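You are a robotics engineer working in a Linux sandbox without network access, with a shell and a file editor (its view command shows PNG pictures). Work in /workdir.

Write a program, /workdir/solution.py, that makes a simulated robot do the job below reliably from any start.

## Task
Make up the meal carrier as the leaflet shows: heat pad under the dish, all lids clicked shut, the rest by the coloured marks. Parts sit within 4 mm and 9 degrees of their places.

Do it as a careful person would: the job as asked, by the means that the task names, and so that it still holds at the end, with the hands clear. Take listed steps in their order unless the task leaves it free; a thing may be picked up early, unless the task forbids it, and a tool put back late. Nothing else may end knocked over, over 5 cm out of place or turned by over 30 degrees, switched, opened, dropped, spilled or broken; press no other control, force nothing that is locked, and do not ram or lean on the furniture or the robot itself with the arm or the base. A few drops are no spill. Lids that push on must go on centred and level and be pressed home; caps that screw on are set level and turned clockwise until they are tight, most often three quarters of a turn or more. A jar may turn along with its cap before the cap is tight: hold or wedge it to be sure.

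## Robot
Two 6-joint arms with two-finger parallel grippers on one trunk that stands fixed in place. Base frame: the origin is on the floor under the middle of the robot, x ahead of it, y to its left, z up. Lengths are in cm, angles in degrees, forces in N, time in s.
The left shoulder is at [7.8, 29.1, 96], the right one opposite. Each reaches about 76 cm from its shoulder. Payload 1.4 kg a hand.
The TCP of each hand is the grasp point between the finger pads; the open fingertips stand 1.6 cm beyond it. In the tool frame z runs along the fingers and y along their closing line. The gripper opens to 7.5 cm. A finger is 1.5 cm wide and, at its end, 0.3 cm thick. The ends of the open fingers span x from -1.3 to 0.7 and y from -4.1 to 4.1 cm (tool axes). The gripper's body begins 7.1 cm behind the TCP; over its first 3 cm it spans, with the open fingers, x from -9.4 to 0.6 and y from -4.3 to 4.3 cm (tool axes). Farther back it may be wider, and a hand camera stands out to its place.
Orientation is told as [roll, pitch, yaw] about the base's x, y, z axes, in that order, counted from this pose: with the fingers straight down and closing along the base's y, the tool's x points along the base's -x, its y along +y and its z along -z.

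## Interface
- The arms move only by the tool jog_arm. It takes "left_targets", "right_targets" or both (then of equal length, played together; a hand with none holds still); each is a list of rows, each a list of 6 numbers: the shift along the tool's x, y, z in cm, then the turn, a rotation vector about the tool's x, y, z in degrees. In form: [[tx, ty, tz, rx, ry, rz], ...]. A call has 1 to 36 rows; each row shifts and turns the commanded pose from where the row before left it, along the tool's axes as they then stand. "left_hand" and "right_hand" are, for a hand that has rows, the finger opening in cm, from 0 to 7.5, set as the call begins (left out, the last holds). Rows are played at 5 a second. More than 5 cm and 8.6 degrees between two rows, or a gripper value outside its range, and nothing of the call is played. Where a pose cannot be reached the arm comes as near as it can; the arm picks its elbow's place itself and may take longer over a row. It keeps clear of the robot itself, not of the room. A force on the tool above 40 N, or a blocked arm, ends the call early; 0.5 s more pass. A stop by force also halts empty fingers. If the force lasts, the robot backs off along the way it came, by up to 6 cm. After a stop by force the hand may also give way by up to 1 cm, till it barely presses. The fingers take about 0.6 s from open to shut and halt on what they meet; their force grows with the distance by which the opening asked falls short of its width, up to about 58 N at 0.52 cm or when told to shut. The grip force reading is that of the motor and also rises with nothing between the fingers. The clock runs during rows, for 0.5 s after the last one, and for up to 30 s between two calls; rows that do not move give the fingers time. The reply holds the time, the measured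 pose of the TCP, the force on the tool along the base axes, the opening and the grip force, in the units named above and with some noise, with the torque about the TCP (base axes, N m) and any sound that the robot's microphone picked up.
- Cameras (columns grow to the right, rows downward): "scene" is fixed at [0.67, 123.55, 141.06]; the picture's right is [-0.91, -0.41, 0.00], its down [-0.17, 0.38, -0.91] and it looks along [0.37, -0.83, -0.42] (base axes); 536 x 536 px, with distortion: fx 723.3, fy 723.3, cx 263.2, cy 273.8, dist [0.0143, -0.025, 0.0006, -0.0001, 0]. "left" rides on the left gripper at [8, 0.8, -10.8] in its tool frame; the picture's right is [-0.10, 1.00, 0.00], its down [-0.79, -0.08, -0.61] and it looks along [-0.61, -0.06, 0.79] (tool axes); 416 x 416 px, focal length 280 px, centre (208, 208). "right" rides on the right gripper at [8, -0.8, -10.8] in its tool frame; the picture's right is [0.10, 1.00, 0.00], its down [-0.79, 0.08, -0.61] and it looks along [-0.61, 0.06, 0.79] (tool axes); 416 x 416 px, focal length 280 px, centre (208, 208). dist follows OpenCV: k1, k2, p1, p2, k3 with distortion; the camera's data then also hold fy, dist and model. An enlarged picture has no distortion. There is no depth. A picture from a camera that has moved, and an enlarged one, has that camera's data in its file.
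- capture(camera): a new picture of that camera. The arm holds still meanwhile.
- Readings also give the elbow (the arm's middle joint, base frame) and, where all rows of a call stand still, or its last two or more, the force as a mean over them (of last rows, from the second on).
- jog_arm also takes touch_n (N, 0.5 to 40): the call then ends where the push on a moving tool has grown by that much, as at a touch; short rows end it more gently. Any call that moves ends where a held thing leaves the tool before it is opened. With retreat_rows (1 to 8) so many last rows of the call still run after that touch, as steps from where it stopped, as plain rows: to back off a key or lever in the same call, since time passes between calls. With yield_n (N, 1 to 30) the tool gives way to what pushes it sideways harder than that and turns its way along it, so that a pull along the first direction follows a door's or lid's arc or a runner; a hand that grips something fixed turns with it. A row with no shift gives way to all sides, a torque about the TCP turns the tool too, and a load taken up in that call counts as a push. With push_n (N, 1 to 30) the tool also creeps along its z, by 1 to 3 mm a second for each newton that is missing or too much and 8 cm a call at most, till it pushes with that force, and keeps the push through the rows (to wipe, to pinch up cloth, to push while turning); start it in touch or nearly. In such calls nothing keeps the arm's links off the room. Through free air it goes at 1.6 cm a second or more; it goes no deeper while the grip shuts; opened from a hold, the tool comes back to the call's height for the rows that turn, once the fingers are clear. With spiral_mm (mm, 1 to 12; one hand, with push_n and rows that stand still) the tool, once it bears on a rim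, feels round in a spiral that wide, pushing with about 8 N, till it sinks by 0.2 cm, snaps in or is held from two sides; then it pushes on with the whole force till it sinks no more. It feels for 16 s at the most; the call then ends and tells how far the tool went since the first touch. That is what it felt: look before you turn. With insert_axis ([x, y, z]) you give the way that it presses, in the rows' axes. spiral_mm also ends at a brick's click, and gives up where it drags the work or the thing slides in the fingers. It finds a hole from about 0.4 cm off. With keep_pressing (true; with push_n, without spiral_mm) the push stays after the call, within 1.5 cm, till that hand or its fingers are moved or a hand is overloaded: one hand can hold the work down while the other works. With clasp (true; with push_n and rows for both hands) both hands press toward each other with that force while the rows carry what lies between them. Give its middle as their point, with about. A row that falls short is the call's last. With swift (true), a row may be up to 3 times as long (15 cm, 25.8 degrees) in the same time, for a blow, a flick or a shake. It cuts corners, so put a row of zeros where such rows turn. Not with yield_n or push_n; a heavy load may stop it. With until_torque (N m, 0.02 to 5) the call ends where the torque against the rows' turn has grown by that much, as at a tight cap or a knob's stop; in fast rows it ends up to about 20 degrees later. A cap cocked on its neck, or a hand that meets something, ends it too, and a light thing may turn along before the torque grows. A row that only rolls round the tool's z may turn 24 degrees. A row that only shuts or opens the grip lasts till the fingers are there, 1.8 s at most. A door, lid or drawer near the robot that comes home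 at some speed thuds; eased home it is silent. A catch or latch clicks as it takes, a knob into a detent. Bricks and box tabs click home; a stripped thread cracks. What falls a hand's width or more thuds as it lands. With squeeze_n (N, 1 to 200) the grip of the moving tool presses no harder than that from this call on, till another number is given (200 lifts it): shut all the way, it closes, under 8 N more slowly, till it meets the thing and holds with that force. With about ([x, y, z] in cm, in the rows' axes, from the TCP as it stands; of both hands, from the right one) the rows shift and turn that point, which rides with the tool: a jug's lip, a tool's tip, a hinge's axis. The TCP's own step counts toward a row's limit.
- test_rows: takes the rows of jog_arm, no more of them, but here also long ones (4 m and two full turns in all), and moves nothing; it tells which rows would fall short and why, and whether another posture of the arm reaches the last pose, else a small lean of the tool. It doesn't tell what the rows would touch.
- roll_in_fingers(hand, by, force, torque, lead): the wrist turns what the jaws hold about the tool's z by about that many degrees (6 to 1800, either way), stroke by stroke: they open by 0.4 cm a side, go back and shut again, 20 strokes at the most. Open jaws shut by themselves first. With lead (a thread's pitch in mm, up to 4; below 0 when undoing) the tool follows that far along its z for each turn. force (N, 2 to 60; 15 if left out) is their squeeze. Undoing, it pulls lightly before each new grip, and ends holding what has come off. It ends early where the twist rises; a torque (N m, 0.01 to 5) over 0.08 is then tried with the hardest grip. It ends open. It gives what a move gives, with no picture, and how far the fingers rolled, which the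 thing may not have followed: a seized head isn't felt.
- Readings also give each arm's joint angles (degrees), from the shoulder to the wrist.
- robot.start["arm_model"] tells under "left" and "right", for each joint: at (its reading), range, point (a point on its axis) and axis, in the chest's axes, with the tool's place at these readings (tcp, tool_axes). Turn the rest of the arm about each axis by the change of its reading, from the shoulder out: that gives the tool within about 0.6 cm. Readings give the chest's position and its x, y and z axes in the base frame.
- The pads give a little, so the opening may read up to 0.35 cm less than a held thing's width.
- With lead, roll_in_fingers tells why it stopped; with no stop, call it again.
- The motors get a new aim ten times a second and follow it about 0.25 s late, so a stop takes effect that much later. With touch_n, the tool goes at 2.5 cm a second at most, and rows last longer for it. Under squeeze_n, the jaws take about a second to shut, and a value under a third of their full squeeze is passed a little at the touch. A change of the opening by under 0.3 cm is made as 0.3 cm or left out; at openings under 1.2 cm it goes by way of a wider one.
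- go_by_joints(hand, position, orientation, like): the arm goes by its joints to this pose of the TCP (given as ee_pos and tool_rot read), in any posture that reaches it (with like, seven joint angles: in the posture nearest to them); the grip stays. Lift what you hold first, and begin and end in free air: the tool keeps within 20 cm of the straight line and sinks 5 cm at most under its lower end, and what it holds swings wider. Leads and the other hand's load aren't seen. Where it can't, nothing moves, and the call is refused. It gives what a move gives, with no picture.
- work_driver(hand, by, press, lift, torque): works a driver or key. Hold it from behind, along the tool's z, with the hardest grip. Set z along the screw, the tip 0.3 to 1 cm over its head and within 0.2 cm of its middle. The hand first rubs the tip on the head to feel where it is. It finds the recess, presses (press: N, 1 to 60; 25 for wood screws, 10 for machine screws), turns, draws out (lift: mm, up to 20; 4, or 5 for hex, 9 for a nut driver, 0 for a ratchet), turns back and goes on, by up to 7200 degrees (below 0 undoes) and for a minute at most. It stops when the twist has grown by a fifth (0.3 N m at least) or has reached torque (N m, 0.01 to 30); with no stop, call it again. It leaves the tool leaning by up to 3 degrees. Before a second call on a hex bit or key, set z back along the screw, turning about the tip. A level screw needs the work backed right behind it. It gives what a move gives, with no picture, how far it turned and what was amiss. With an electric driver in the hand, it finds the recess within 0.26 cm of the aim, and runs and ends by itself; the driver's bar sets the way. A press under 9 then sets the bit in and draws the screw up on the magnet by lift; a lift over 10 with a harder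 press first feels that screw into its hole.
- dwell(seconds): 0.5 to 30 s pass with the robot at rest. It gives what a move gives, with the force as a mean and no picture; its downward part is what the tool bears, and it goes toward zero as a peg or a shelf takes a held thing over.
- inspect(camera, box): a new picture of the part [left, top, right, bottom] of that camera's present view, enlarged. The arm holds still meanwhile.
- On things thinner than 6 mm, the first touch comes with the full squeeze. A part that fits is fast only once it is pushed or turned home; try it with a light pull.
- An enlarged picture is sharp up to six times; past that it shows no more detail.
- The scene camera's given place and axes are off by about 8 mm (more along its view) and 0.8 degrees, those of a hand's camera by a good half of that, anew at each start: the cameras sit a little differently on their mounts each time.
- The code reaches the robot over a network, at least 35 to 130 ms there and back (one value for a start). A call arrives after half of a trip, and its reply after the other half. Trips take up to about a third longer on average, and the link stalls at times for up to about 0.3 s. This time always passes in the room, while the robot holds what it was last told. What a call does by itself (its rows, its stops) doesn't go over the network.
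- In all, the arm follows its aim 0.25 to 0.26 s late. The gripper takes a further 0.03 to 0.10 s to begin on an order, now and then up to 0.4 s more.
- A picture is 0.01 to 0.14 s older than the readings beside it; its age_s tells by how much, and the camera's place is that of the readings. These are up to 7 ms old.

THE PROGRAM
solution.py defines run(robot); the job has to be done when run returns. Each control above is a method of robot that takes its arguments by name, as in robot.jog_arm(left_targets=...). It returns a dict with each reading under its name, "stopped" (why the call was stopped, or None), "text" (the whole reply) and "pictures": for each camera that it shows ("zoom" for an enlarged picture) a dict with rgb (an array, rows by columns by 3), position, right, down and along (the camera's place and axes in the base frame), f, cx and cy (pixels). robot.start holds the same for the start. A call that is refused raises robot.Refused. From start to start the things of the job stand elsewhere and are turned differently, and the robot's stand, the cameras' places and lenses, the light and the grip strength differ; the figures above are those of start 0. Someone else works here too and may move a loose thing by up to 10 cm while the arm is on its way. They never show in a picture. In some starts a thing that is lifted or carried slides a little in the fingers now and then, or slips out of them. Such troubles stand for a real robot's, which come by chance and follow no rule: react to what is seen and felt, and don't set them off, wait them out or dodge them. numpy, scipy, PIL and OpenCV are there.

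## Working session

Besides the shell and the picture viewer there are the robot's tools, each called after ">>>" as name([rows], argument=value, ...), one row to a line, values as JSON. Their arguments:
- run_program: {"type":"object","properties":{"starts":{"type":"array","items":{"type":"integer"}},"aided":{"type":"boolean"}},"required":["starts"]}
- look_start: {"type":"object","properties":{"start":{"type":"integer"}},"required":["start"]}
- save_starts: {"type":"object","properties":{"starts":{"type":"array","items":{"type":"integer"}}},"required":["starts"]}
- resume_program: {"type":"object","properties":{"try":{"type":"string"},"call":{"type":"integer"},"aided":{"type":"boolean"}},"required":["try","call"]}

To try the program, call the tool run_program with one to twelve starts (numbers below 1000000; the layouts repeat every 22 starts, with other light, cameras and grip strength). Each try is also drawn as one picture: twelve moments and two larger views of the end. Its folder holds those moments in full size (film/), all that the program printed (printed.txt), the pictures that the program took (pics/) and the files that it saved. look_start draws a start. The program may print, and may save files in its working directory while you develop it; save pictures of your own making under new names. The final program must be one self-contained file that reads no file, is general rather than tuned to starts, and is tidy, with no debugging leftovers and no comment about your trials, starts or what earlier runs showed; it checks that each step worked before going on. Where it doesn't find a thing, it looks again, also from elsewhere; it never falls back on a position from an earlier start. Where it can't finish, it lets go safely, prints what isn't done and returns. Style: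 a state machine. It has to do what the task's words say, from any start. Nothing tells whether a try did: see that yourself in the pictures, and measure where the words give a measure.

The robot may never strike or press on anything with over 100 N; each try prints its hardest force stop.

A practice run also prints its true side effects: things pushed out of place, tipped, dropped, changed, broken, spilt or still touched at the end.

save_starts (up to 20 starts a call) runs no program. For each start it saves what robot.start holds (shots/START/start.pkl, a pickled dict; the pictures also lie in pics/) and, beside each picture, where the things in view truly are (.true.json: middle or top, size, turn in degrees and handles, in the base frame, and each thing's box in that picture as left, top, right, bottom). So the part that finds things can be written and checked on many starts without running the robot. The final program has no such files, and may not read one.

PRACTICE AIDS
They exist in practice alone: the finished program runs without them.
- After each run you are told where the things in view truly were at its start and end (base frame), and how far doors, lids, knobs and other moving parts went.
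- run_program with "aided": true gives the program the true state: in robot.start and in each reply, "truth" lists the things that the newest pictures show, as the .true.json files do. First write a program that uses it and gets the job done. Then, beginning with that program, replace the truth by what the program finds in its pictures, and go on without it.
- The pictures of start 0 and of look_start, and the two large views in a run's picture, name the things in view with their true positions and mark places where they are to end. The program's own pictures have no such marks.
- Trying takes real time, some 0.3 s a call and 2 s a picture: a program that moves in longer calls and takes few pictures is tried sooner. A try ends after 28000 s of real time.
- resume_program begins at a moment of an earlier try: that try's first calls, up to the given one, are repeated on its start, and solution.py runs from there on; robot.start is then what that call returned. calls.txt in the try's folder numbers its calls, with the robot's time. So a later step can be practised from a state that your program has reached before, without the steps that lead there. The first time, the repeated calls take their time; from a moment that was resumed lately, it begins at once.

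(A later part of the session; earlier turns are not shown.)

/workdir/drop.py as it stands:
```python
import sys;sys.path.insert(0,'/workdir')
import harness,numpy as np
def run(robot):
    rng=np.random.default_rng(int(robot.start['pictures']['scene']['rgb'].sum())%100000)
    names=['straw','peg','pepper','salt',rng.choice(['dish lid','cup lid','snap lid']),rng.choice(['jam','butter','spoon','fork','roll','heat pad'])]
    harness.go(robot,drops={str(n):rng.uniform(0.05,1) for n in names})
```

```bash
cd /workdir && cat src/h_world.py
```

```text
# ---------------------------------------------------------------- what is where

class Unfinished(Exception):
    """The job can't go on."""


LEVEL = spread(0.6, 0.6, 0.05, 0.2, 0.2, 8)
STILL = spread(0.15, 0.15, 0.05, 0.5, 0.5, 2)
ASKEW = spread(0.6, 0.6, 0.5, 10, 10, 8)


def grid(x, y, half_x, half_y, step=0.3):
    return np.mgrid[x - half_x:x + half_x:step, y - half_y:y + half_y:step, 0:1].reshape(3, -1).T


class World:
    """The arms, the things on the table, and the looking that keeps their poses up to date."""

    def __init__(self, robot):
        self.arms = [Arm(robot, "left"), Arm(robot, "right")]
        self.arms[0].partner, self.arms[1].partner = self.arms[::-1]
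        self.side = SideCamera(robot)
        self.carrier = make_carrier()
        self.parts = make_parts(self.carrier)
        self.trays = [make_tray(), make_tray()]
        self.leaflet = make_leaflet()

    def things(self, *but):
        stands = [part.stand for part in self.parts if part.stand]
        return [thing for thing in [self.carrier, self.leaflet] + self.trays + stands + self.parts
                if thing.pose is not None and thing not in but]

    def colour_balance(self, views):
        """The gains that give the carrier's top its known grey in these views."""
        top = grid(0, 0, 12, 17, 1)
        top = top[self.carrier.distance(top - (0, 0, 0.7)) < -0.69]
        pixels = [view.project(top) for view in views]
        greys = [look_up(view.rgb, spots)[look_up(view.free, spots) > 0.9] for view, spots in zip(views, pixels)]
        return np.array(GREY) / np.median(np.vstack(greys), axis=0)

    def find_carrier(self, arm):
        """Sets the arm's place in the world from its picture of the whole carrier; says whether it was one."""
        view = arm.view()
        ahead = view.pose[:2, 3] + 22 * view.pose[:2, 2] / np.linalg.norm(view.pose[:2, 2])
        guess = search_carrier(view, ahead, (arm.base @ arm.kin.shoulder)[2, 3] - np.arange(6, 27, 2))
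        fit = Fit(self.carrier, guess, spread(2, 2, 2, 4, 4, 4), [view], reaches=(12, 9, 6, 4, 3, 2))
        if fit.hits < 250 or fit.quality < 0.6:
            return False
        arm.rebase(inverse(upright(fit.pose, fit.pose[2, 3])))
        return arm.register(arm.view(), self.carrier, [], (16, 12, 9, 6, 4, 3, 2, 2)).quality > 0.6

    def calibrate(self, arm):
        """Measures the camera's mount, the arm's place and errors, and the camera's colour cast."""
        side = arm.side
        pictures = [arm.robot.start["pictures"][arm.hand]]
        for y, yaw, tilt in ((28, 0, 10), (12, -20, 15), (0, -30, 15), (-10, -35, 15), (20, -10, 25), (5, -20, 5)):
            arm.move(hand_pose((35, side * y, 100), side * yaw, tilt))
            arm.photograph()
            pictures.append(arm.picture)
            if len(pictures) > 2 and arm.find_fingers(pictures) and self.find_carrier(arm):
                break
        else:
            raise Unfinished("the carrier was not found")
        views = []
        for x, y, z, yaw, tilt, lean in ((-4, 10, 13, -15, 15, 0), (3, 6, 11, -25, 32, 0), (-3, -4, 11, -35, 20, 8),
                                         (-7, 5, 11, -80, 8, 0), (-2, 12, 13, -65, 22, -8), (-6, 2, 13, 10, 10, 0)):
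            arm.move(hand_pose((x, side * y, z), side * yaw, tilt, side * lean))
            view = arm.photograph()
            if arm.register(view, self.carrier, [], (14, 9, 6, 4, 3, 2, 2, 2)).quality > 0.55:
                views.append(view)
        for bend in (27, 19, 11):
            poses = [hand_pose((x, side * 20, 10), side * -65, 25) for x in np.arange(-10, 16, 0.2)]
            arm.move(min(poses, key=lambda pose: abs(arm.solve(pose, 1)[ELBOW] - arm.kin.straight - bend)))
            arm.register(arm.photograph(), self.carrier, [], (16, 12, 9, 6, 4, 3, 2, 2))
        if len(views) < 3:
            raise Unfinished("the %s arm could not be calibrated" % arm.hand)
        arm.balance = self.colour_balance(views)

    def side_view(self, place, size):
        view = self.side.enlarge(place, size)
        for piece in self.arms[0].pieces() + self.arms[1].pieces():
            view.cover(piece, int(250 / size))
        return view

    def calibrate_side(self):
        """Measures the side camera's place and colour cast; if it doesn't show the carrier, it is left unused."""
        self.side.pose = self.arms[0].base @ self.side.pose
        for size in (52, 80):
            view = self.side_view((0, 0, 0), size)
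            fits = [Fit(self.carrier, guess, spread(3, 3, 3, 3, 3, 3), [view], reaches=(14, 10, 7, 5, 3, 2, 2, 2))
                    for guess in (search_carrier(view, (0, 0), np.arange(-3, 4)), np.eye(4))]
            fit = max(fits, key=lambda fit: fit.hits)
            if fit.hits > 150 and fit.quality > 0.55:
                view.pose = self.side.pose = inverse(fit.pose) @ self.side.pose
                self.side.balance, self.side.usable = self.colour_balance([view]), True
                return

    def follow_carrier(self, pose):
        """Makes the carrier's new pose the world frame; what is not on it stays behind."""
        change = inverse(pose)
        for thing in self.things(self.carrier):
            if np.any(np.abs(thing.pose[:2, 3]) > (13, 18)):
                thing.pose = change @ thing.pose
        for arm in self.arms:
            arm.rebase(change)
        self.side.pose = change @ self.side.pose

    def seek_carrier(self, view):
        """Looks whether the carrier has been moved."""
        others = [part for part in self.parts if part.done]
        stayed, moved = (Fit(self.carrier, guess, LEVEL, [view], others, (10, 7, 5, 3, 2, 2))
                         for guess in (np.eye(4), search_carrier(view, (0, 0), [0])))
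        best = moved if moved.hits > 1.2 * stayed.hits else stayed
        if best.hits > 100 and best.quality > 0.45:
            self.follow_carrier(upright(best.pose, 0))

    def look(self, arm):
        """A view from the hand."""
        view = arm.photograph()
        fit = arm.register(view, self.carrier, self.things(), (8, 6, 4, 3, 2, 2))
        if fit.count > 120 and fit.quality < 0.45:
            self.seek_carrier(self.side_view((0, 0, 0), 64) if self.side.usable else view)
            view = arm.view()
            arm.register(view, self.carrier, self.things(), (16, 12, 8, 6, 4, 3, 2, 2))
        return view

    def look_twice(self, arm, place):
        """A view from the hand, and one from the side on a place over the carrier."""
        near = self.look(arm)
        if not self.side.usable:
            return [near]
        side = self.side_view(place, 24)
        fit = Fit(self.carrier, np.eye(4), spread(0.1, 0.1, 0.02, 0.02, 0.02, 0.2), [side], self.things(), (6, 4, 2, 2))
        if fit.hits > 60 and fit.quality > 0.45:
            side.pose = self.side.pose = inverse(fit.pose) @ self.side.pose
        return [near, side]

    def nearest_arm(self, place):
        return min(self.arms, key=lambda arm: np.linalg.norm((arm.base @ arm.kin.shoulder)[:2, 3] - place))

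    def views_on(self, arm, place):
        """Views from above on the table round a place."""
        outward = np.asarray(place[:2]) - (arm.base @ arm.kin.shoulder)[:2, 3]
        views = []
        for swing, back, tilt in ((30, 6, 15), (0, 13, 8), (-35, 6, 15)):
            yaw = math.degrees(math.atan2(outward[1], outward[0])) + arm.side * swing
            position = apply(shift(*place[:2]) @ turn("z", yaw), (-min(back, np.linalg.norm(outward) - 26), 0, 16))
            arm.follow(route(arm, hand_pose(position, yaw, tilt), self.things()), grip=OPEN)
            views.append(self.look(arm))
        return views

    def survey_views(self, arm):
        views = []
        for x, y, z, yaw, tilt in ((-10, 30, 16, 0, 3), (0, 29, 15, 10, 20), (3, 38, 15, 0, 22), (-3, 36, 15, -45, 15)):
            arm.move(hand_pose((x, arm.side * y, z), arm.side * yaw, tilt))
            views.append(self.look(arm))
        return views

    def park(self, arm):
        """Takes the arm out of the other's way, and out of the side camera's view."""
        arm.follow(route(arm, arm.base @ arm.rest, self.things()))

    def on_floor(self, places):
        """The places, each at the height of what a thing would stand on there."""
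        places = np.c_[places[:, :2], np.full(len(places), TABLE)]
        for floor, height in [(tray, TRAY_FLOOR) for tray in self.trays] + [(self.carrier, 0)]:
            if floor.pose is not None:
                local, body = np.abs(apply(inverse(floor.pose), places)), floor.solids[0]
                places[(local[:, 0] < body.half_x) & (local[:, 1] < body.half_y), 2] = height
        return places

    def is_free(self, thing, pose):
        """Whether no known part is in the way of the thing at this pose."""
        if thing in self.trays:
            return True
        balls = thing_cloud(thing, pose)
        balls = np.vstack([balls, (balls + balls.mean(axis=0)) / 2])
        others = self.things(self.carrier, self.leaflet, thing, *self.trays, *thing.belongings())
        return all(other.distance(balls[:, :3]).min() > -0.35 for other in others)

    def confirm(self, thing, guess, covariance, views):
        """A thing's pose by views whose own poses are only roughly known, and how well they show it."""
        others, corners = self.things(), apply(guess, thing.solids[0].corners)
        showing = [view for view in views if look_up(view.free, view.project(corners)).mean() > 0.15]
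        pose = Fit(thing, guess, covariance, showing, others, (5, 3, 3)).pose
        fits = [Fit(thing, pose, spread(0.2, 0.2, 0.1, 0.3, 0.3, 2), [view], others, (4, 2)) for view in showing]
        return pose, sum(fit.hits for fit in fits), sum(fit.count for fit in fits)

    def claim(self, thing, views, found, covariances=(LEVEL,)):
        """Of the poses that a search has found, the best with its merit; that is 0 if the views don't bear it out."""
        claims, tried = [(0, None)], []
        for score, guess in found:
            if score < found[0][0] / 2 or len(tried) == 4:
                break
            if any(np.linalg.norm(guess[:3, 3] - place) < 1.5 for place in tried) or not self.is_free(thing, guess):
                continue
            tried.append(guess[:3, 3])
            for covariance, alias in itertools.product(covariances, thing.aliases):
                pose, hits, count = self.confirm(thing, guess @ alias, covariance, views)
                quality = hits / max(count, 40) - 0.1 * (covariance is not LEVEL)
                if quality > 0.55 and score * quality > thing.least_merit:
                    claims.append((score * quality, self.right_way_round(thing, pose, views) if thing.head else pose))
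        return max(claims, key=lambda claim: claim[0])

    def right_way_round(self, thing, pose, views):
        """Cutlery is found by its handle; of the two ways in which that can lie, the one that shows the head."""
        def evidence(way):
            places = grid(*way[:2, 3], 0.3, 0.3, 0.1) + (0, 0, way[2, 3])
            return search(thing.head, views, places, [shift(*-way[:3, 3]) @ way])[0][0]

        return max((pose, pose @ shift(*2 * thing.tint.at) @ turn("z", 180)), key=evidence)

    def claim_level(self, thing, views, places, covariances=(LEVEL,)):
        found = search(thing, views, places, level_orientations(thing), self.things())
        return self.claim(thing, views, found, covariances)

    def claim_fallen(self, part, views, place):
        """The claim of a dropped part: it may lean or lie on other things, and a round one may be on its side."""
        floor, seat = self.on_floor(grid(*place, 12, 12, 0.4)), part.host.pose @ part.seat
        middles = np.vstack([floor + (0, 0, height) for height in np.arange(0.4, 9, 0.4)])
        room = np.min([middles[:, 2] - TABLE] + [thing.distance(middles) for thing in self.things()], axis=0)
        middles = middles[(room > 0.25) & (room < min(part.height / 2, 1.5) + 1.5)]
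        searches = [(middles, (0, 20) if part.period else (0, 20, 40), ASKEW)]
        if not part.period and not part.snaps:
            searches += [(floor + (0, 0, part.holds[0].width / 2), (90,), LEVEL), (middles, (75, 90, 105), ASKEW)]

        def possible(pose):
            miss = (pose - seat)[:3, 3]
            return self.is_free(part, pose) and (miss[2] > -0.5 or math.hypot(*miss[:2]) > 2)

        claims = []
        for places, leans, covariance in searches:
            found = search(part, views, places, leaning_orientations(part, leans))[:200]
            claims.append(self.claim(part, views, [item for item in found if possible(item[1])], (covariance,)))
        return max(claims, key=lambda claim: claim[0])

    def claim_part(self, part, sightings, covariances):
        """A part's best claim; it stands in its holder as long as that has not been found elsewhere."""
        thing, foot, seats = part, 0, []
        if part.stand and part.stand.pose is None:
            stand = part.stand
            thing = Thing(part.name, part.solids + stand.solids, part.lines + stand.lines, tint=stand.tint)
            foot = stand.solids[0].low
        elif part.tries:
            seats = [part.host.pose @ part.seat] + ([part.stand.pose] if part.stand else [])
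            seats = [apply(seat, (*part.tint.at, 0)) for seat in seats]
        return max((self.claim_level(thing, views, np.vstack([places - (0, 0, foot)] + seats), covariances)
                    for views, places in sightings), key=lambda claim: claim[0])

    def recognise(self, sightings, covariances=(LEVEL,)):
        """Finds the parts that have no pose, the surest first. A sighting is some views and the places they show."""
        while True:
            claims = {part: self.claim_part(part, sightings, covariances) for part in self.parts if part.pose is None}
            found = False
            for part, (merit, pose) in sorted(claims.items(), key=lambda item: -item[1][0]):
                if merit and self.is_free(part, pose):
                    part.pose, found = pose, True
                    if part.stand and part.stand.pose is None:
                        part.stand.pose = pose.copy()
            if not found:
                return

    def missing(self, parts, views):
        """Those of the parts that the views should show and don't."""
        counts = {part: self.confirm(part, part.pose, STILL, views)[1:] for part in parts if part.pose is not None}
        return [part for part, (hits, count) in counts.items() if count > 80 and hits < 0.35 * count]

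    def survey(self, arm, views):
        """Finds the tray on the arm's side, and gives the sighting of it."""
        tray = self.trays[self.arms.index(arm)]
        tray.pose = None
        tray.pose = self.claim_level(tray, views, grid(0, arm.side * 34, 7, 6, 0.4) + (0, 0, TABLE))[1]
        return views, self.on_floor(grid(0, arm.side * 35, 17, 16))

    def spare_spots(self, part):
        """Free poses in which a round part can be set down for a new grip; a toppled one stays on its side."""
        if is_toppled(part.pose):
            lying = shift(z=part.holds[0].width / 2) @ turn("y", 90) @ shift(z=-part.holds[0].height)
            places = self.on_floor(np.array([(x, y) for x in (-8, -2) for y in (-30, 30)]))
            spots = [shift(*place) @ turn("z", yaw) @ lying for place in places for yaw in range(0, 360, 45)]
            return [spot for spot in spots if self.is_free(part, spot)]
        spots = [shift(*ROUND_POCKETS[name][1]) for name in ("jam", "butter") if not part.period and not part.stand]
        return [spot for spot in spots if self.is_free(part, spot)][:1]

    def plan(self, part):
        """The next move for a part: into its seat, or to a spare spot from which it can be put there."""
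        things, seat = self.things(part), part.host.pose @ part.seat

        def best(source, target, depth):
            ways = [Transfer(arm, part, source, target, things, depth) for arm in self.arms]
            return min(ways, key=lambda way: way.cost + 1.5 * part.stops.count(way.arm.hand))

        transfer = best(part.pose, seat, part.depth)
        cost = transfer.cost
        for spot in self.spare_spots(part) if cost > 3.5 else ():
            onward = best(spot, seat, part.depth).cost + 0.5
            if onward < cost and (first := best(part.pose, spot, 0)).cost + onward < cost:
                transfer, cost = first, first.cost + onward
        if cost >= OUT_OF_REACH:
            raise Unfinished("the %s is out of reach" % part.name)
        return transfer
```

```bash
cd /workdir && cat src/i_job.py
```

```text
# ---------------------------------------------------------------- the job

FINGERTIP = shift(0.6, 0, 1.6)
RETRY_SHIFTS = [(0, 0), (0, 0.1), (0, 0), (0, -0.1), (0.1, 0), (-0.1, 0)]
SEARCH_PLACES = [(x, y) for y in (-34, 34, -16, 16, 0) for x in (6, -8)]


def loose_about(pose, pivot, *deviations):
    """The covariance of a pose that may shift along the pivot's axes and turn about them."""
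    lever = np.kron(np.eye(2), pivot[:3, :3])
    lever[:3, 3:] = np.radians(np.cross(pivot[:3, :3].T, pose[:3, 3] - pivot[:3, 3])).T
    return lever @ spread(*deviations) @ lever.T


class Job:
    """The state machine. Each state is a method that returns the next one."""

    def __init__(self, robot):
        self.world = World(robot)
        self.arm = self.part = self.transfer = self.held = self.source = self.goal = None
        self.reviews = self.stops = self.failures = 0
        self.surveyed = False

    def use(self, arm):
        if self.arm not in (None, arm):
            self.world.park(self.arm)
        self.arm = arm

    def survey(self):
        world, sightings = self.world, []
        for arm in world.arms:
            world.calibrate(arm)
            sightings.append(world.survey(arm, world.survey_views(arm)))
            world.park(arm)
        world.calibrate_side()
        world.recognise(sightings)
        lids = [part for part in world.parts if part.name == "snap lid" and part.pose is not None]
        for lid, pose in zip(lids, sorted((lid.pose for lid in lids), key=lambda pose: pose[1, 3])):
            lid.pose = pose
        self.surveyed = True
        return self.choose

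    def choose(self):
        part = self.part = next((part for part in self.world.parts if not part.done), None)
        if part is None:
            return self.review
        if part.pose is None:
            return self.find
        part.tries += 1
        if part.tries > 8:
            raise Unfinished("the %s could not be put in" % part.name)
        self.transfer = self.world.plan(part)
        self.use(self.transfer.arm)
        return self.approach

    def find(self):
        """Looks for the part round its last place, and then all over the table."""
        part, world = self.part, self.world
        places = list(SEARCH_PLACES)
        if part.last_place is not None:
            places = sorted(places + [part.last_place], key=lambda place: np.linalg.norm(part.last_place - place))
        for place in places:
            self.use(world.nearest_arm(place))
            views = world.views_on(self.arm, place)
            for gone in world.missing([other for other in world.parts if not other.done], views):
                gone.lose()
            for stand in world.missing([other.stand for other in world.parts if other.stand], views):
                stand.pose = None
            world.recognise([(views, world.on_floor(grid(*place, 13, 13)))], (LEVEL, ASKEW))
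            if part.pose is None and part.last_place is not None:
                part.pose = world.claim_fallen(part, views, place)[1]
            if part.pose is not None:
                return self.choose
        raise Unfinished("the %s was not found" % part.name)

    def lost(self):
        self.part.lose()
        return self.choose

    def grasp_pose(self):
        grip = self.transfer.grip
        _, pose = best_turn(self.arm, self.part, self.part.pose, grip.pose, grip.opening, self.world.things())
        return pose @ grip.pose

    def approach(self):
        """Looks at the part from just above it."""
        arm, part, grip = self.arm, self.part, self.transfer.grip
        above = shift(z=part.height - grip.hold.height + 1.6) @ self.grasp_pose()
        arm.follow(route(arm, above, self.world.things()), grip=grip.opening)
        view, expected = self.world.look(arm), part.pose
        fit = locate(part, expected, LEVEL if lean_of(expected) < 8 else ASKEW / 4, [view], self.world.things())
        if fit.quality < 0.5:
            return self.lost
        part.pose = fit.pose
        if part.in_seat() and (part.snapped or not part.snaps):
            part.done = True
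        moved = np.linalg.norm(difference(fit.pose, expected)[:3])
        moved += np.linalg.norm(difference(arm.tool, above)[:2]) / 3
        return self.choose if part.done or moved > 1.0 else self.grasp

    def grasp(self):
        arm, part, grip = self.arm, self.part, self.transfer.grip
        goal = self.grasp_pose()
        over = shift(z=part.height - grip.hold.height + 0.8) @ goal
        arm.follow(arm.path(arm.tool, over, 1.0) + arm.path(over, shift(z=0.1) @ goal, 1.0))
        arm.settle(TIP, goal @ TIP, 0.15, (-0.12, 0.22))
        self.held = inverse(arm.tool) @ goal @ inverse(grip.settled)
        self.held[1, 3] = inverse(grip.settled)[1, 3]
        self.source = arm.tool @ self.held
        arm.shut(part.squeeze)
        return self.lift if self.grips_well() else self.let_go

    def grips_well(self):
        width = self.transfer.grip.hold.width
        return 0.7 * width - 0.05 < self.arm.width < width + 0.5

    def see_held(self, views, slacks, twist=0, lean=0):
        """Measures how the part sits in the fingers; says whether it is there."""
        frame = self.arm.tool
        guess = frame @ self.held
        for slack in slacks:
            loose = loose_about(guess, frame @ TIP, 0.3, 0.1, 0.3, 2 + twist / 3 + lean / 2, 5, 3 + twist / 2)
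            loose[2, 2] += 0.5 ** 2
            fit = locate(self.part.squeezed, guess, slack ** 2 * loose, views, self.world.things(self.part))
            if fit.quality > 0.45:
                self.held, self.part.pose = inverse(frame) @ fit.pose, fit.pose
                return True
        return False

    def lift(self):
        arm, part, grip = self.arm, self.part, self.transfer.grip
        clear = part.stand.height if part.stand else 0
        for height in np.arange(0.8, clear + 0.5, 0.8):
            arm.creep(self.held, shift(z=height) @ self.source)
        for height in (2.5, 4.5):
            arm.move(shift(z=clear + height) @ self.source @ inverse(self.held), 1.2)
            part.pose = arm.tool @ self.held
            if self.see_held([self.world.look(arm)], (1, 2), abs(grip.twist), abs(grip.lean)):
                arm.heard = ""
                return self.carry
        return self.put_back if self.grips_well() else self.let_go

    def hover(self, pose, height):
        """Takes the held part to above a pose."""
        goal = shift(z=height + 1.6 + SLIDE) @ pose @ inverse(self.held)
        self.arm.follow(route(self.arm, goal, self.world.things(self.part), thing_cloud(self.part, self.held)))
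        self.part.pose = self.arm.tool @ self.held

    def put_back(self):
        """Sets down what the hand holds where it was taken."""
        self.part.stops.append(self.arm.hand)
        self.goal = self.source
        self.hover(self.source, self.part.stand.height if self.part.stand else 0)
        self.lower()
        return self.let_go

    def let_go(self):
        self.part.pose, self.held = self.arm.tool @ self.held, None
        self.arm.release(self.transfer.grip.opening)
        self.arm.rise(self.part.height + 1)
        return self.lost

    def carry(self):
        arm, part, transfer = self.arm, self.part, self.transfer
        _, goal = best_turn(arm, part, transfer.target, inverse(self.held), arm.width + 0.8,
                            self.world.things(part), transfer.depth)
        self.goal = shift(*RETRY_SHIFTS[part.misses % len(RETRY_SHIFTS)]) @ goal
        self.hover(self.goal, transfer.depth)
        return self.aim

    def measure(self, slacks):
        """Measures the held part against its seat; says whether it is in the hand and near that."""
        part, host, world = self.part, self.part.host, self.world
        part.pose = self.arm.tool @ self.held
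        views = world.look_twice(self.arm, part.pose[:3, 3])
        if not self.see_held(views, slacks) or np.linalg.norm(difference(self.goal, part.pose)[:2]) > 2.5:
            return False
        if self.transfer.depth and host is not world.carrier:
            fit = locate(host, host.pose, slacks[0] ** 2 * spread(0.2, 0.2, 0.03, 0.2, 0.2, 1.5), views, world.things())
            pose = host.within_seat(fit.pose if fit.quality > 0.5 else host.pose)
            self.goal, host.pose = pose @ inverse(host.pose) @ self.goal, pose
        return True

    def aim(self):
        """Brings the part to just above its seat: roughly, and after a second look finely."""
        depth, entry = self.transfer.depth, self.transfer.entry
        for rim, tolerance, slacks in [(depth, 0.15, (1, 2)), (entry, 0.06, (0.3, 1, 2))][:2 if depth else 1]:
            if not self.measure(slacks):
                return self.back_out
            if not self.arm.settle(self.held, shift(z=rim) @ self.goal, tolerance, (0.2, 0.65), self.turning()):
                return self.back_out
        return self.insert

    def back_out(self):
        """Draws the part up for a new try."""
        self.part.misses += 1
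        self.arm.rise(max(self.transfer.depth + 1.2 - self.height(), 0.5))
        if not self.grips_well():
            return self.let_go
        return self.carry if self.part.misses % 6 else self.put_back

    def turning(self):
        return self.part.bound if self.part.period else 0

    def height(self):
        return (self.arm.tool @ self.held)[2, 3] - self.goal[2, 3]

    def lower(self, careful=math.inf):
        """Goes down till the part stops; in short steps while it is higher than `careful`."""
        while self.height() > 0.08:
            step = min(0.8 if self.height() > careful else 1.6, self.height() + 0.3)
            if self.arm.creep(self.held, shift(z=self.height() - step) @ self.goal, self.turning()) > -0.15:
                break

    def insert(self):
        """Enters by the shoulder alone, whose way is sure, and goes on down till the part stops."""
        arm, entry = self.arm, self.transfer.entry
        for _ in range(3):
            if self.height() > entry - 0.12:
                arm.follow(arm.q + np.outer((0.5, 1), arm.slant(self.held)[1]) * (self.height() - entry + 0.35), False)
        if self.part.loose and self.height() < entry - 0.12:
            arm.settle(self.held, self.goal, 0.08, (0, 0.22), self.turning())
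        elif self.height() < entry + 0.1:
            self.lower(entry - 1)
        if self.height() > 0.28:
            return self.back_out
        return self.press if self.part.snaps and entry else self.release

    def push_home(self, carried):
        """Presses harder and harder till the lid clicks."""
        for force in (18, 27, 34):
            if "snap" not in self.arm.heard:
                self.arm.press(carried, force)
        self.part.snapped = "snap" in self.arm.heard

    def press(self):
        self.push_home(self.held)
        return self.release

    def release(self):
        arm, part = self.arm, self.part
        part.pose, self.held = arm.tool @ self.held, None
        arm.release(self.transfer.grip.hold.width + 0.9)
        arm.rise(part.height - self.transfer.grip.hold.height + 1.8)
        if self.transfer.depth:
            return self.check
        part.pose = self.goal
        return self.choose

    def check(self):
        """Looks whether the part has come to rest where it should."""
        part = self.part
        views, things = self.world.look_twice(self.arm, part.pose[:3, 3]), self.world.things()
        seated = Fit(part, self.goal, spread(0.2, 0.2, 0.1 if part.snaps else 0.04, 0.3, 0.3, 2), views, things,
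                     (6, 4, 3, 2, 2, 2), upright(part.pose, self.goal[2, 3]))
        free = seated if seated.quality > 0.75 else locate(part, part.pose, ASKEW / 4, views, things)
        best = seated if seated.quality > 0.8 * free.quality else free
        if best.quality < 0.45 and not part.snapped:
            return self.lost
        part.pose = best.pose if best.quality > 0.45 else self.goal
        part.done = part.snapped or part.in_seat() and not part.snaps
        return self.tamp if part.in_seat() and not part.done else self.choose

    def tamp(self):
        """Presses a lid that lies in place with both fingertips, to either side of its middle."""
        arm, part = self.arm, self.part
        goal = arm.tool @ FINGERTIP
        goal[:3, 3] = apply(part.pose, (0, 0, part.solids[0].high))
        arm.stay(1, grip=3.0)
        arm.settle(FINGERTIP, goal, 0.12, (0.1, 0.6))
        arm.creep(FINGERTIP, shift(z=-0.3) @ goal)
        self.push_home(FINGERTIP)
        arm.rise(3)
        part.done = part.snapped
        return self.choose

    def recover(self):
        """Goes on after a stopped move."""
        if self.part:
            self.part.stops.append(self.arm.hand)
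        if self.held is None:
            return self.choose
        self.part.snapped = self.part.snaps and "snap" in self.arm.heard
        if self.part.snapped:
            return self.release
        self.arm.stay(3)
        return self.back_out

    def review(self):
        """Looks over the whole carrier once more."""
        world = self.world
        self.reviews += 1
        for place in ((2, 8), (2, -9)) if self.reviews < 3 else ():
            self.use(world.nearest_arm(place))
            views = world.views_on(self.arm, place)
            for part in world.missing([part for part in world.parts if not part.snaps], views):
                part.lose()
        return self.finish if all(part.done for part in world.parts) else self.choose

    def finish(self):
        self.use(None)

    def give_up(self):
        if self.held is not None:
            self.put_back()
            self.let_go()
        return self.finish

    def abandon(self):
        if self.held is not None:
            self.arm.release(OPEN)

    def after(self, trouble):
        """The state that follows a trouble: the job goes on after a stopped move, and ends after anything else."""
        self.stops += 1
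        if isinstance(trouble, Interrupted) and self.surveyed and self.stops <= 20 and not self.failures:
            return self.recover
        print("Stopped: %s." % trouble)
        self.failures += 1
        return {1: self.give_up, 2: self.abandon}.get(self.failures)


def run(robot):
    job = Job(robot)
    state = job.survey
    while state:
        try:
            state = state()
        except (Interrupted, Unfinished, robot.Refused) as trouble:
            state = job.after(trouble)
    left = [part.name for part in job.world.parts if not part.done]
    print("Not done: %s." % ", ".join(left) if left else "The carrier is made up.")
```

```bash
cd /workdir && cat src/e_joints.py src/f_arm.py
```

```text
SHOULDER, ELBOW, WRIST = 1, 2, [3, 4, 5]


class Interrupted(Exception):
    """The robot has stopped a move: the hand met something, or lost what it held."""


class Joints:
    """Drives one arm by its joint angles and makes up for their friction.

    A joint at rest stays put while its command is within a band, `sag` +- `friction` from its reading.
    """
    BACKLASH = np.array([0.13, 0, 0, 0, 0, 0])
    STIFFNESS = np.array([1.4, 1.4, 1.4, 0.17, 0.17, 0.17])  # N m a degree

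    def __init__(self, robot, hand):
        self.robot, self.hand = robot, hand
        self.kin = Kinematics(robot.start["arm_model"][hand], np.array(robot.start["chest position"]))
        self.sag = self.unloaded_sag = np.array([0, 0.05, -0.7, 0.35, 0, 0])
        self.friction = np.array([0.35, 1.75, 1.0, 1.15, 1.15, 0.9])
        self.sag_doubt = np.full(6, 0.3)
        self.breakaway = {1: np.full(6, 0.2), -1: np.full(6, 0.2)}
        self.q = self.kin.backward(read_pose(robot.start, hand))
        self.sliding = np.zeros(6), np.zeros(6)
        self.heard = ""
        self.take(robot.start)
        self.command, self.commanded_pose = self.motors, self.kin.forward(self.motors)

    def take(self, reply):
        """Keeps the readings of a reply; the TCP's place refines the rounded joint angles."""
        q = self.kin.angles(reply[self.hand + "_joint angles"])
        weight = np.array([100, 100, 100, 25, 25, 25])
        a = slopes(self.kin.forward, q) * weight[:, None]
        miss = difference(read_pose(reply, self.hand), self.kin.forward(q)) * weight
        self.note(q + np.linalg.solve(a.T @ a + np.eye(6) * 1000, a.T @ miss))
        self.width = reply[self.hand + "_grip_width"]
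        self.force = np.array(reply.get(self.hand + "_mean force", reply[self.hand + "_ft_force"]))

    def note(self, motors):
        self.motors = motors
        self.q = np.clip(self.q, motors - self.BACKLASH, motors + self.BACKLASH)

    def relaxed(self, q, command):
        """The command in the middle of each joint's band; a joint with backlash keeps its command."""
        return np.where(self.BACKLASH > 0, command, q + self.sag)

    def steps(self, start, goal):
        """Commands from one to another that are at most a row apart."""
        step = difference(self.kin.forward(goal), self.kin.forward(start))
        if np.linalg.norm(step[:3]) < 4.8 and np.linalg.norm(step[3:]) < 8.3:
            return [goal]
        return self.steps(start, (start + goal) / 2) + self.steps((start + goal) / 2, goal)

    def row_to(self, command):
        """The next row. The robot takes rows to two decimals, so the rounding is made and kept track of here."""
        row = difference(inverse(self.commanded_pose) @ self.kin.forward(command), np.eye(4)).round(2)
        self.command, self.commanded_pose = command, self.commanded_pose @ nudged(np.eye(4), row)
        return row.tolist()

    def play(self, commands, grip=None, **options):
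        """Plays the commanded joint angles, one a row, or more rows where the step is too long."""
        commands = [self.command] + [self.kin.limited(command, 0.5) for command in commands]
        commands = [step for start, goal in zip(commands, commands[1:]) for step in self.steps(start, goal)]
        if grip is not None:
            options[self.hand + "_hand"] = float(np.clip(grip, 0, OPEN))
        for first in range(0, len(commands), 36):
            rows = [self.row_to(command) for command in commands[first:first + 36]]
            reply = self.robot.jog_arm(**{self.hand + "_targets": rows}, **options)
            self.take(reply)
            self.heard += reply["text"]
            if reply["stopped"] or "out of reach" in reply["text"]:
                self.back_off(0.8 if reply["stopped"] else 0)
                raise Interrupted(reply["stopped"] or "a pose was out of reach")

    def stay(self, rows, **options):
        self.play([self.command] * rows, **options)

    def shut(self, squeeze):
        """Closes the fingers on a thing, whose weight will then change the sag."""
        for _ in range(6):
            before = self.width
            self.stay(1, grip=0, squeeze_n=squeeze)
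            if before - self.width < 0.05:
                break
        self.unloaded_sag, self.sag_doubt = self.sag, self.sag_doubt + [0, 0.4, 0.4, 0.3, 0.1, 0.1]

    def release(self, opening):
        self.sag, self.sag_doubt = self.unloaded_sag, self.sag_doubt + 0.1
        self.play([self.relaxed(self.q, self.command)] * 3, grip=opening)

    def back_off(self, height):
        """After a call that has changed the robot's commanded pose: rises, and makes that pose known again."""
        start = self.kin.forward(self.motors)
        row = (0.75 * start[2, :3]).tolist() + [0, 0, 0]
        for _ in range(10):
            if self.kin.forward(self.motors)[2, 3] >= start[2, 3] + height:
                break
            self.take(self.robot.jog_arm(**{self.hand + "_targets": [row] * 2}))
        command = self.kin.limited(self.motors + self.sag, 0.5)
        pose = self.kin.forward(command)
        angles = Rotation.from_matrix((pose @ FINGERS_DOWN)[:3, :3]).as_euler("xyz", degrees=True)
        with contextlib.suppress(self.robot.Refused):
            self.take(self.robot.go_by_joints(hand=self.hand, position=pose[:3, 3].tolist(),
                                              orientation=angles.tolist(), like=self.kin.reading(command)))
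        self.command, self.commanded_pose = command, pose

    def follow(self, path, learn=True, **options):
        """Moves the links through the joint angles of the path; each motor leads by its friction."""
        commands, way, run, anchor = [], np.zeros(6), np.zeros(6), self.q
        start, lead = self.q, self.command - self.q
        for q in path:
            step = np.where(np.abs(q - anchor) > 0.06, q - anchor, 0)
            turned = (step != 0) & (np.sign(step) != way)
            way = np.where(turned, np.sign(step), way)
            run = np.where(turned, 0, run) + np.abs(step)
            lead = np.where(turned, self.sag + way * (self.friction + self.BACKLASH), lead)
            if not commands:
                commands.append(anchor + lead)
            commands.append(q + lead)
            anchor = anchor + step
        last = commands[-1]
        self.play(commands + [last] * 2 + [self.relaxed(path[-1], last)], **options)
        self.sag_doubt = np.hypot(self.sag_doubt, 0.004 * np.linalg.norm(path[-1] - start))
        self.sliding = last - self.motors, way * (run > 0.35)
        if learn:
            self.learn()

    def learn(self):
        """Corrects the bands of the joints that were sliding at the end of the last move."""
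        lag, way = self.sliding
        miss = np.clip(lag - self.sag - way * self.friction, -0.6 - 2 * self.sag_doubt, 0.6 + 2 * self.sag_doubt)
        variance = np.minimum(self.sag_doubt ** 2 + 0.02, 0.5)
        gain = np.abs(way) * variance / (variance + 0.08)
        self.sag = self.sag + gain * miss
        self.friction = np.clip(self.friction + 0.3 * way * (1 - gain) * miss, 0.15, 3)
        self.sag_doubt = np.sqrt(variance * (1 - gain))

    def tap(self, step):
        """Makes a very small step: the command leaves the band for a moment only."""
        way = np.sign(step) * (np.abs(step) > 0.06)
        start, middle = self.q, self.relaxed(self.q + step * np.abs(way), self.command)
        breakaway = np.where(way > 0, self.breakaway[1], self.breakaway[-1])
        pulse = self.relaxed(start, self.command) + way * (self.friction + breakaway + np.abs(step) / 0.8)
        self.play([pulse, pulse, middle, middle])
        went = (self.q - start) * way
        short = np.where(went < 0.03, np.maximum(np.abs(step), 0.3), np.abs(step) - went)
        for sign, values in self.breakaway.items():
            values += 0.7 * np.clip(short, -0.5, 0.5) * (way == sign)


class Arm(Joints):
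    """An arm that knows where its hand truly is.

    A Kalman filter, fed by the carrier's edges in the hand camera's pictures, holds what
    the readings miss: offsets, gains and sag of the joints, the place of the arm's base
    in the world, that of the fingers on the wrist, and a rest that is valid near the last picture.
    """
    BASE, HAND, LOCAL, STRETCH = slice(15, 21), slice(21, 27), slice(27, 33), slice(33, 39)
    DOUBT = np.array([2.5] * 6 + [0.15] * 6 + [0.5] * 3 + [3, 3, 3, 0.1, 0.1, 5]
                     + [0.06, 0.06, 0.06, 0.4, 0.4, 0.4] + [0.07, 0.07, 0.07, 0.15, 0.15, 0.15] + [0.5] * 6)

    def __init__(self, robot, hand):
        super().__init__(robot, hand)
        self.given_mount = inverse(read_pose(robot.start, hand)) @ camera_pose(robot.start["pictures"][hand])
        self.mount = self.given_mount
        self.side = 1 if hand == "left" else -1
        self.base = np.eye(4)
        start = read_pose(robot.start, hand)
        self.rest = start if self.side * start[1, 3] > 35 else hand_pose((26, self.side * 29, 104), 0, 20)
        self.partner = None
        self.errors = np.zeros(len(self.DOUBT))
        self.covariance = np.diag(self.DOUBT ** 2)
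        self.seen_at = self.q
        self.picture, self.balance = None, np.ones(3)

    def kept(self, q):
        return math.exp(-np.linalg.norm(q - self.seen_at) / 20)

    def tool_at(self, q, errors=None):
        """The true pose of the TCP in the world at these joint angles."""
        errors = self.errors if errors is None else errors
        upper, fore, hand = np.sin(np.radians(np.cumsum(q[1:4]) - [0, self.kin.straight, 0]))
        bent = q + errors[:6] + errors[6:12] * (q - [0, 45, 60, 55, 0, 0]) / 50
        bent[1:4] += errors[12:15] * [upper + fore - 1.7, fore - 1, hand - 0.35]
        stretch = np.maximum(np.array([32, 22]) - (q[ELBOW] - self.kin.straight), 0) / 10
        bent[:3] += errors[self.STRETCH].reshape(3, 2) @ stretch
        pose = nudged(np.eye(4), errors[self.BASE]) @ self.base @ self.kin.forward(bent)
        return nudged(pose, errors[self.LOCAL] * self.kept(q)) @ nudged(np.eye(4), errors[self.HAND])

    @property
    def tool(self):
        return self.tool_at(self.q)

    def solve(self, goal, rounds=4):
        nominal = inverse(self.base) @ goal
        for _ in range(rounds):
            q = self.kin.backward(nominal)
            nominal = self.kin.forward(q) @ inverse(self.tool_at(q)) @ goal
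        return self.kin.backward(nominal)

    def nearest(self, goal):
        """The joint angles for the goal, which is drawn toward the shoulder if it is too far."""
        inward = (self.base @ self.kin.shoulder)[:2, 3] - goal[:2, 3]
        for step in np.linspace(0, 0.4, 60):
            q = self.solve(shift(*(step * inward)) @ goal, 2)
            if q[2] - self.kin.straight > 9:
                break
        return self.kin.limited(self.solve(shift(*(step * inward)) @ goal), 3)

    def path(self, start, goal, speed):
        """Joint angles along a straight line that starts and ends gently, at about `speed` cm a row."""
        (first, from_yaw), (last, to_yaw) = (split_yaw(pose) for pose in (start, goal))
        step = difference(last, first)
        length = max(np.linalg.norm(step[:3]), np.linalg.norm(step[3:]) / 2, abs(to_yaw - from_yaw) / 2)
        shares = np.linspace(0, 1, int(1.2 * length / speed) + 3)[1:]
        path = []
        for share in shares - 0.08 * np.sin(2 * np.pi * shares):
            pose = nudged(first, share * step)
            path.append(self.nearest(nudged(pose, [0, 0, 0, 0, 0, from_yaw + share * (to_yaw - from_yaw)])))
        return path

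    def move(self, goal, speed=3.0):
        self.follow(self.path(self.tool, goal, speed))

    def rise(self, height):
        self.move(shift(z=height) @ self.tool, 1.2)

    def joint_step(self, carried, goal, joints, turning=0.0):
        """The step of the given joints that brings a carried frame to the goal; its lean matters least."""
        weight = np.array([1, 1, 1, 0.03, 0.03, 0.002 + 0.017 * turning])
        a = slopes(lambda q: self.tool_at(q) @ carried, self.q) * weight[:, None] * np.isin(range(6), joints)
        miss = difference(goal, self.tool @ carried) * weight
        return np.linalg.solve(a.T @ a + 1e-4 * np.eye(6), a.T @ miss)

    def slant(self, carried):
        """How a carried frame moves for each cm that the shoulder alone lowers it, and the shoulder's step for that."""
        motion = slopes(lambda q: self.tool_at(q) @ carried, self.q)[:3, SHOULDER]
        return motion / -motion[2], np.eye(6)[SHOULDER] / -motion[2]

    def settle(self, carried, goal, tolerance, heights, turning=0.0):
        """Brings a carried frame to within `heights` above the goal, and to where the shoulder alone would take
        it to the goal; says whether it came near. Its yaw is judged at the distance `turning`."""
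        for attempt in range(13):
            way, _ = self.slant(carried)
            height = (self.tool @ carried)[2, 3] - goal[2, 3]
            level = heights[0] <= height <= heights[1]
            target = shift(*(-way * (height if level else np.mean(heights)))) @ goal
            miss = difference(target, self.tool @ carried)
            off = max(math.hypot(*miss[:2]), abs(math.radians(miss[5])) * turning)
            askew = np.linalg.norm(miss[3:]) > (2 if turning else 4)
            if level and not askew and off < tolerance * (1 if attempt < 8 else 2):
                return True
            if askew or math.hypot(*miss[:2]) > 0.7 or abs(miss[2]) > 0.7:
                self.move(target @ inverse(carried), 1.0)
            elif level:
                step = self.joint_step(carried, target, WRIST + [SHOULDER], turning)
                self.tap(step * np.isin(range(6), WRIST))
            else:
                self.tap(self.joint_step(carried, target, WRIST + [SHOULDER], turning))
        return False

    def creep(self, carried, goal, turning=0.0):
        """A short move of a carried frame without the first joint; says how far it went up."""
        start = (self.tool @ carried)[2, 3]
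        count = int(abs(goal[2, 3] - start) / 0.5) + 3
        step = self.joint_step(carried, goal, WRIST + [SHOULDER, ELBOW], turning)
        self.follow(np.linspace(self.q, self.q + step, count)[1:], learn=False)
        went = (self.tool @ carried)[2, 3] - start
        if went / (goal[2, 3] - start) > 0.5:
            self.learn()
        return went

    def press(self, carried, force):
        """Pushes straight down at a carried frame for a moment: each joint's command leads by its share of the load."""
        levers = np.degrees(slopes(lambda q: self.tool_at(q) @ carried, self.q)[2]) / 100
        rest = self.relaxed(self.q, self.command)
        shares = np.r_[0.1:1:10j, 1, 1, 1, 0.7, 0.4, 0.2, 0, 0]
        self.play(rest - np.outer(shares, force * levers / self.STIFFNESS))

    def photograph(self):
        self.picture = self.robot.capture(camera=self.hand)["pictures"][self.hand]
        self.note(self.kin.backward(camera_pose(self.picture) @ inverse(self.given_mount)))
        kept = np.ones(len(self.errors))
        kept[self.LOCAL] = 0.9 * self.kept(self.q)
        self.errors *= kept
        self.covariance = self.covariance * np.outer(kept, kept) + np.diag((1 - kept ** 2) * self.DOUBT ** 2)
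        self.seen_at = self.q
        return self.view()

    def view(self):
        """The last picture, with the camera's pose as it is known now."""
        view = View(self.picture, self.tool @ self.mount, self.balance)
        for piece in finger_pieces(self.width):
            view.cover(apply(self.tool, piece))
        return view

    def pieces(self):
        """The corners of convex pieces that cover the whole arm."""
        frame, joints = self.tool, apply(self.base, self.kin.skeleton(self.q))
        ball = disc(None, 6, -5, 5).corners
        return ([apply(frame, piece) for piece in finger_pieces(self.width) + HAND_PIECES]
                + [np.vstack([start + ball, end + ball]) for start, end in zip(joints, joints[1:])])

    def rebase(self, change):
        """Takes over a change of the world frame."""
        known = nudged(np.eye(4), self.errors[self.BASE])
        self.base = inverse(known) @ change @ known @ self.base

    def register(self, view, carrier, others, reaches=(5, 3, 2, 2)):
        """Corrects the arm's model and the view's pose by the carrier's edges, if they fit."""
        frame = self.tool
        lever = -np.eye(6)
        lever[:3, 3:] = np.radians(np.cross(frame[:3, 3], np.eye(3)))
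        effect = lever @ slopes(lambda errors: self.tool_at(self.q, errors), self.errors)
        expected = effect @ self.covariance @ effect.T
        fit = Fit(carrier, np.eye(4), expected, [view], others, reaches)
        if fit.hits >= 40 and fit.quality > 0.55:
            gain = self.covariance @ effect.T @ np.linalg.inv(expected)
            start, goal = self.errors, inverse(fit.pose) @ frame
            for _ in range(3):
                miss = lever @ difference(goal, self.tool) + effect @ (self.errors - start)
                self.errors = start + gain @ miss
            self.covariance = self.covariance - gain @ (expected - fit.covariance) @ gain.T
            view.pose = self.tool @ self.mount
        return fit

    def find_fingers(self, pictures):
        """Measures where the camera sits on the hand; in the mean of the pictures only the fingers stay sharp."""
        mean = dict(pictures[0], rgb=np.mean([picture["rgb"] for picture in pictures], axis=0))
        view = View(mean, self.mount, np.ones(3))
        fit = Fit(make_fingers(), np.eye(4), spread(0.5, 0.5, 0.5, 0.4, 0.4, 0.4), [view],
                  reaches=(26, 18, 12, 8, 5, 3, 2, 2))
        if fit.quality > 0.6:
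            self.mount = inverse(fit.pose) @ self.mount
        return fit.quality > 0.6


def hand_pose(position, yaw, tilt, lean=0.0):
    """With tilt the fingers point forward; lean turns their closing line out of the level."""
    return shift(*position) @ turn("z", yaw) @ turn("y", -tilt) @ turn("x", lean) @ FINGERS_DOWN


def split_yaw(pose):
    """A hand's pose turned back to yaw zero, and its yaw."""
    yaw = math.degrees(math.atan2(-pose[0, 1], pose[1, 1]))
    return nudged(pose, [0, 0, 0, 0, 0, -yaw]), yaw
```

```bash
cd /workdir && cp drop.py solution.py
```

```text
(no output)
```

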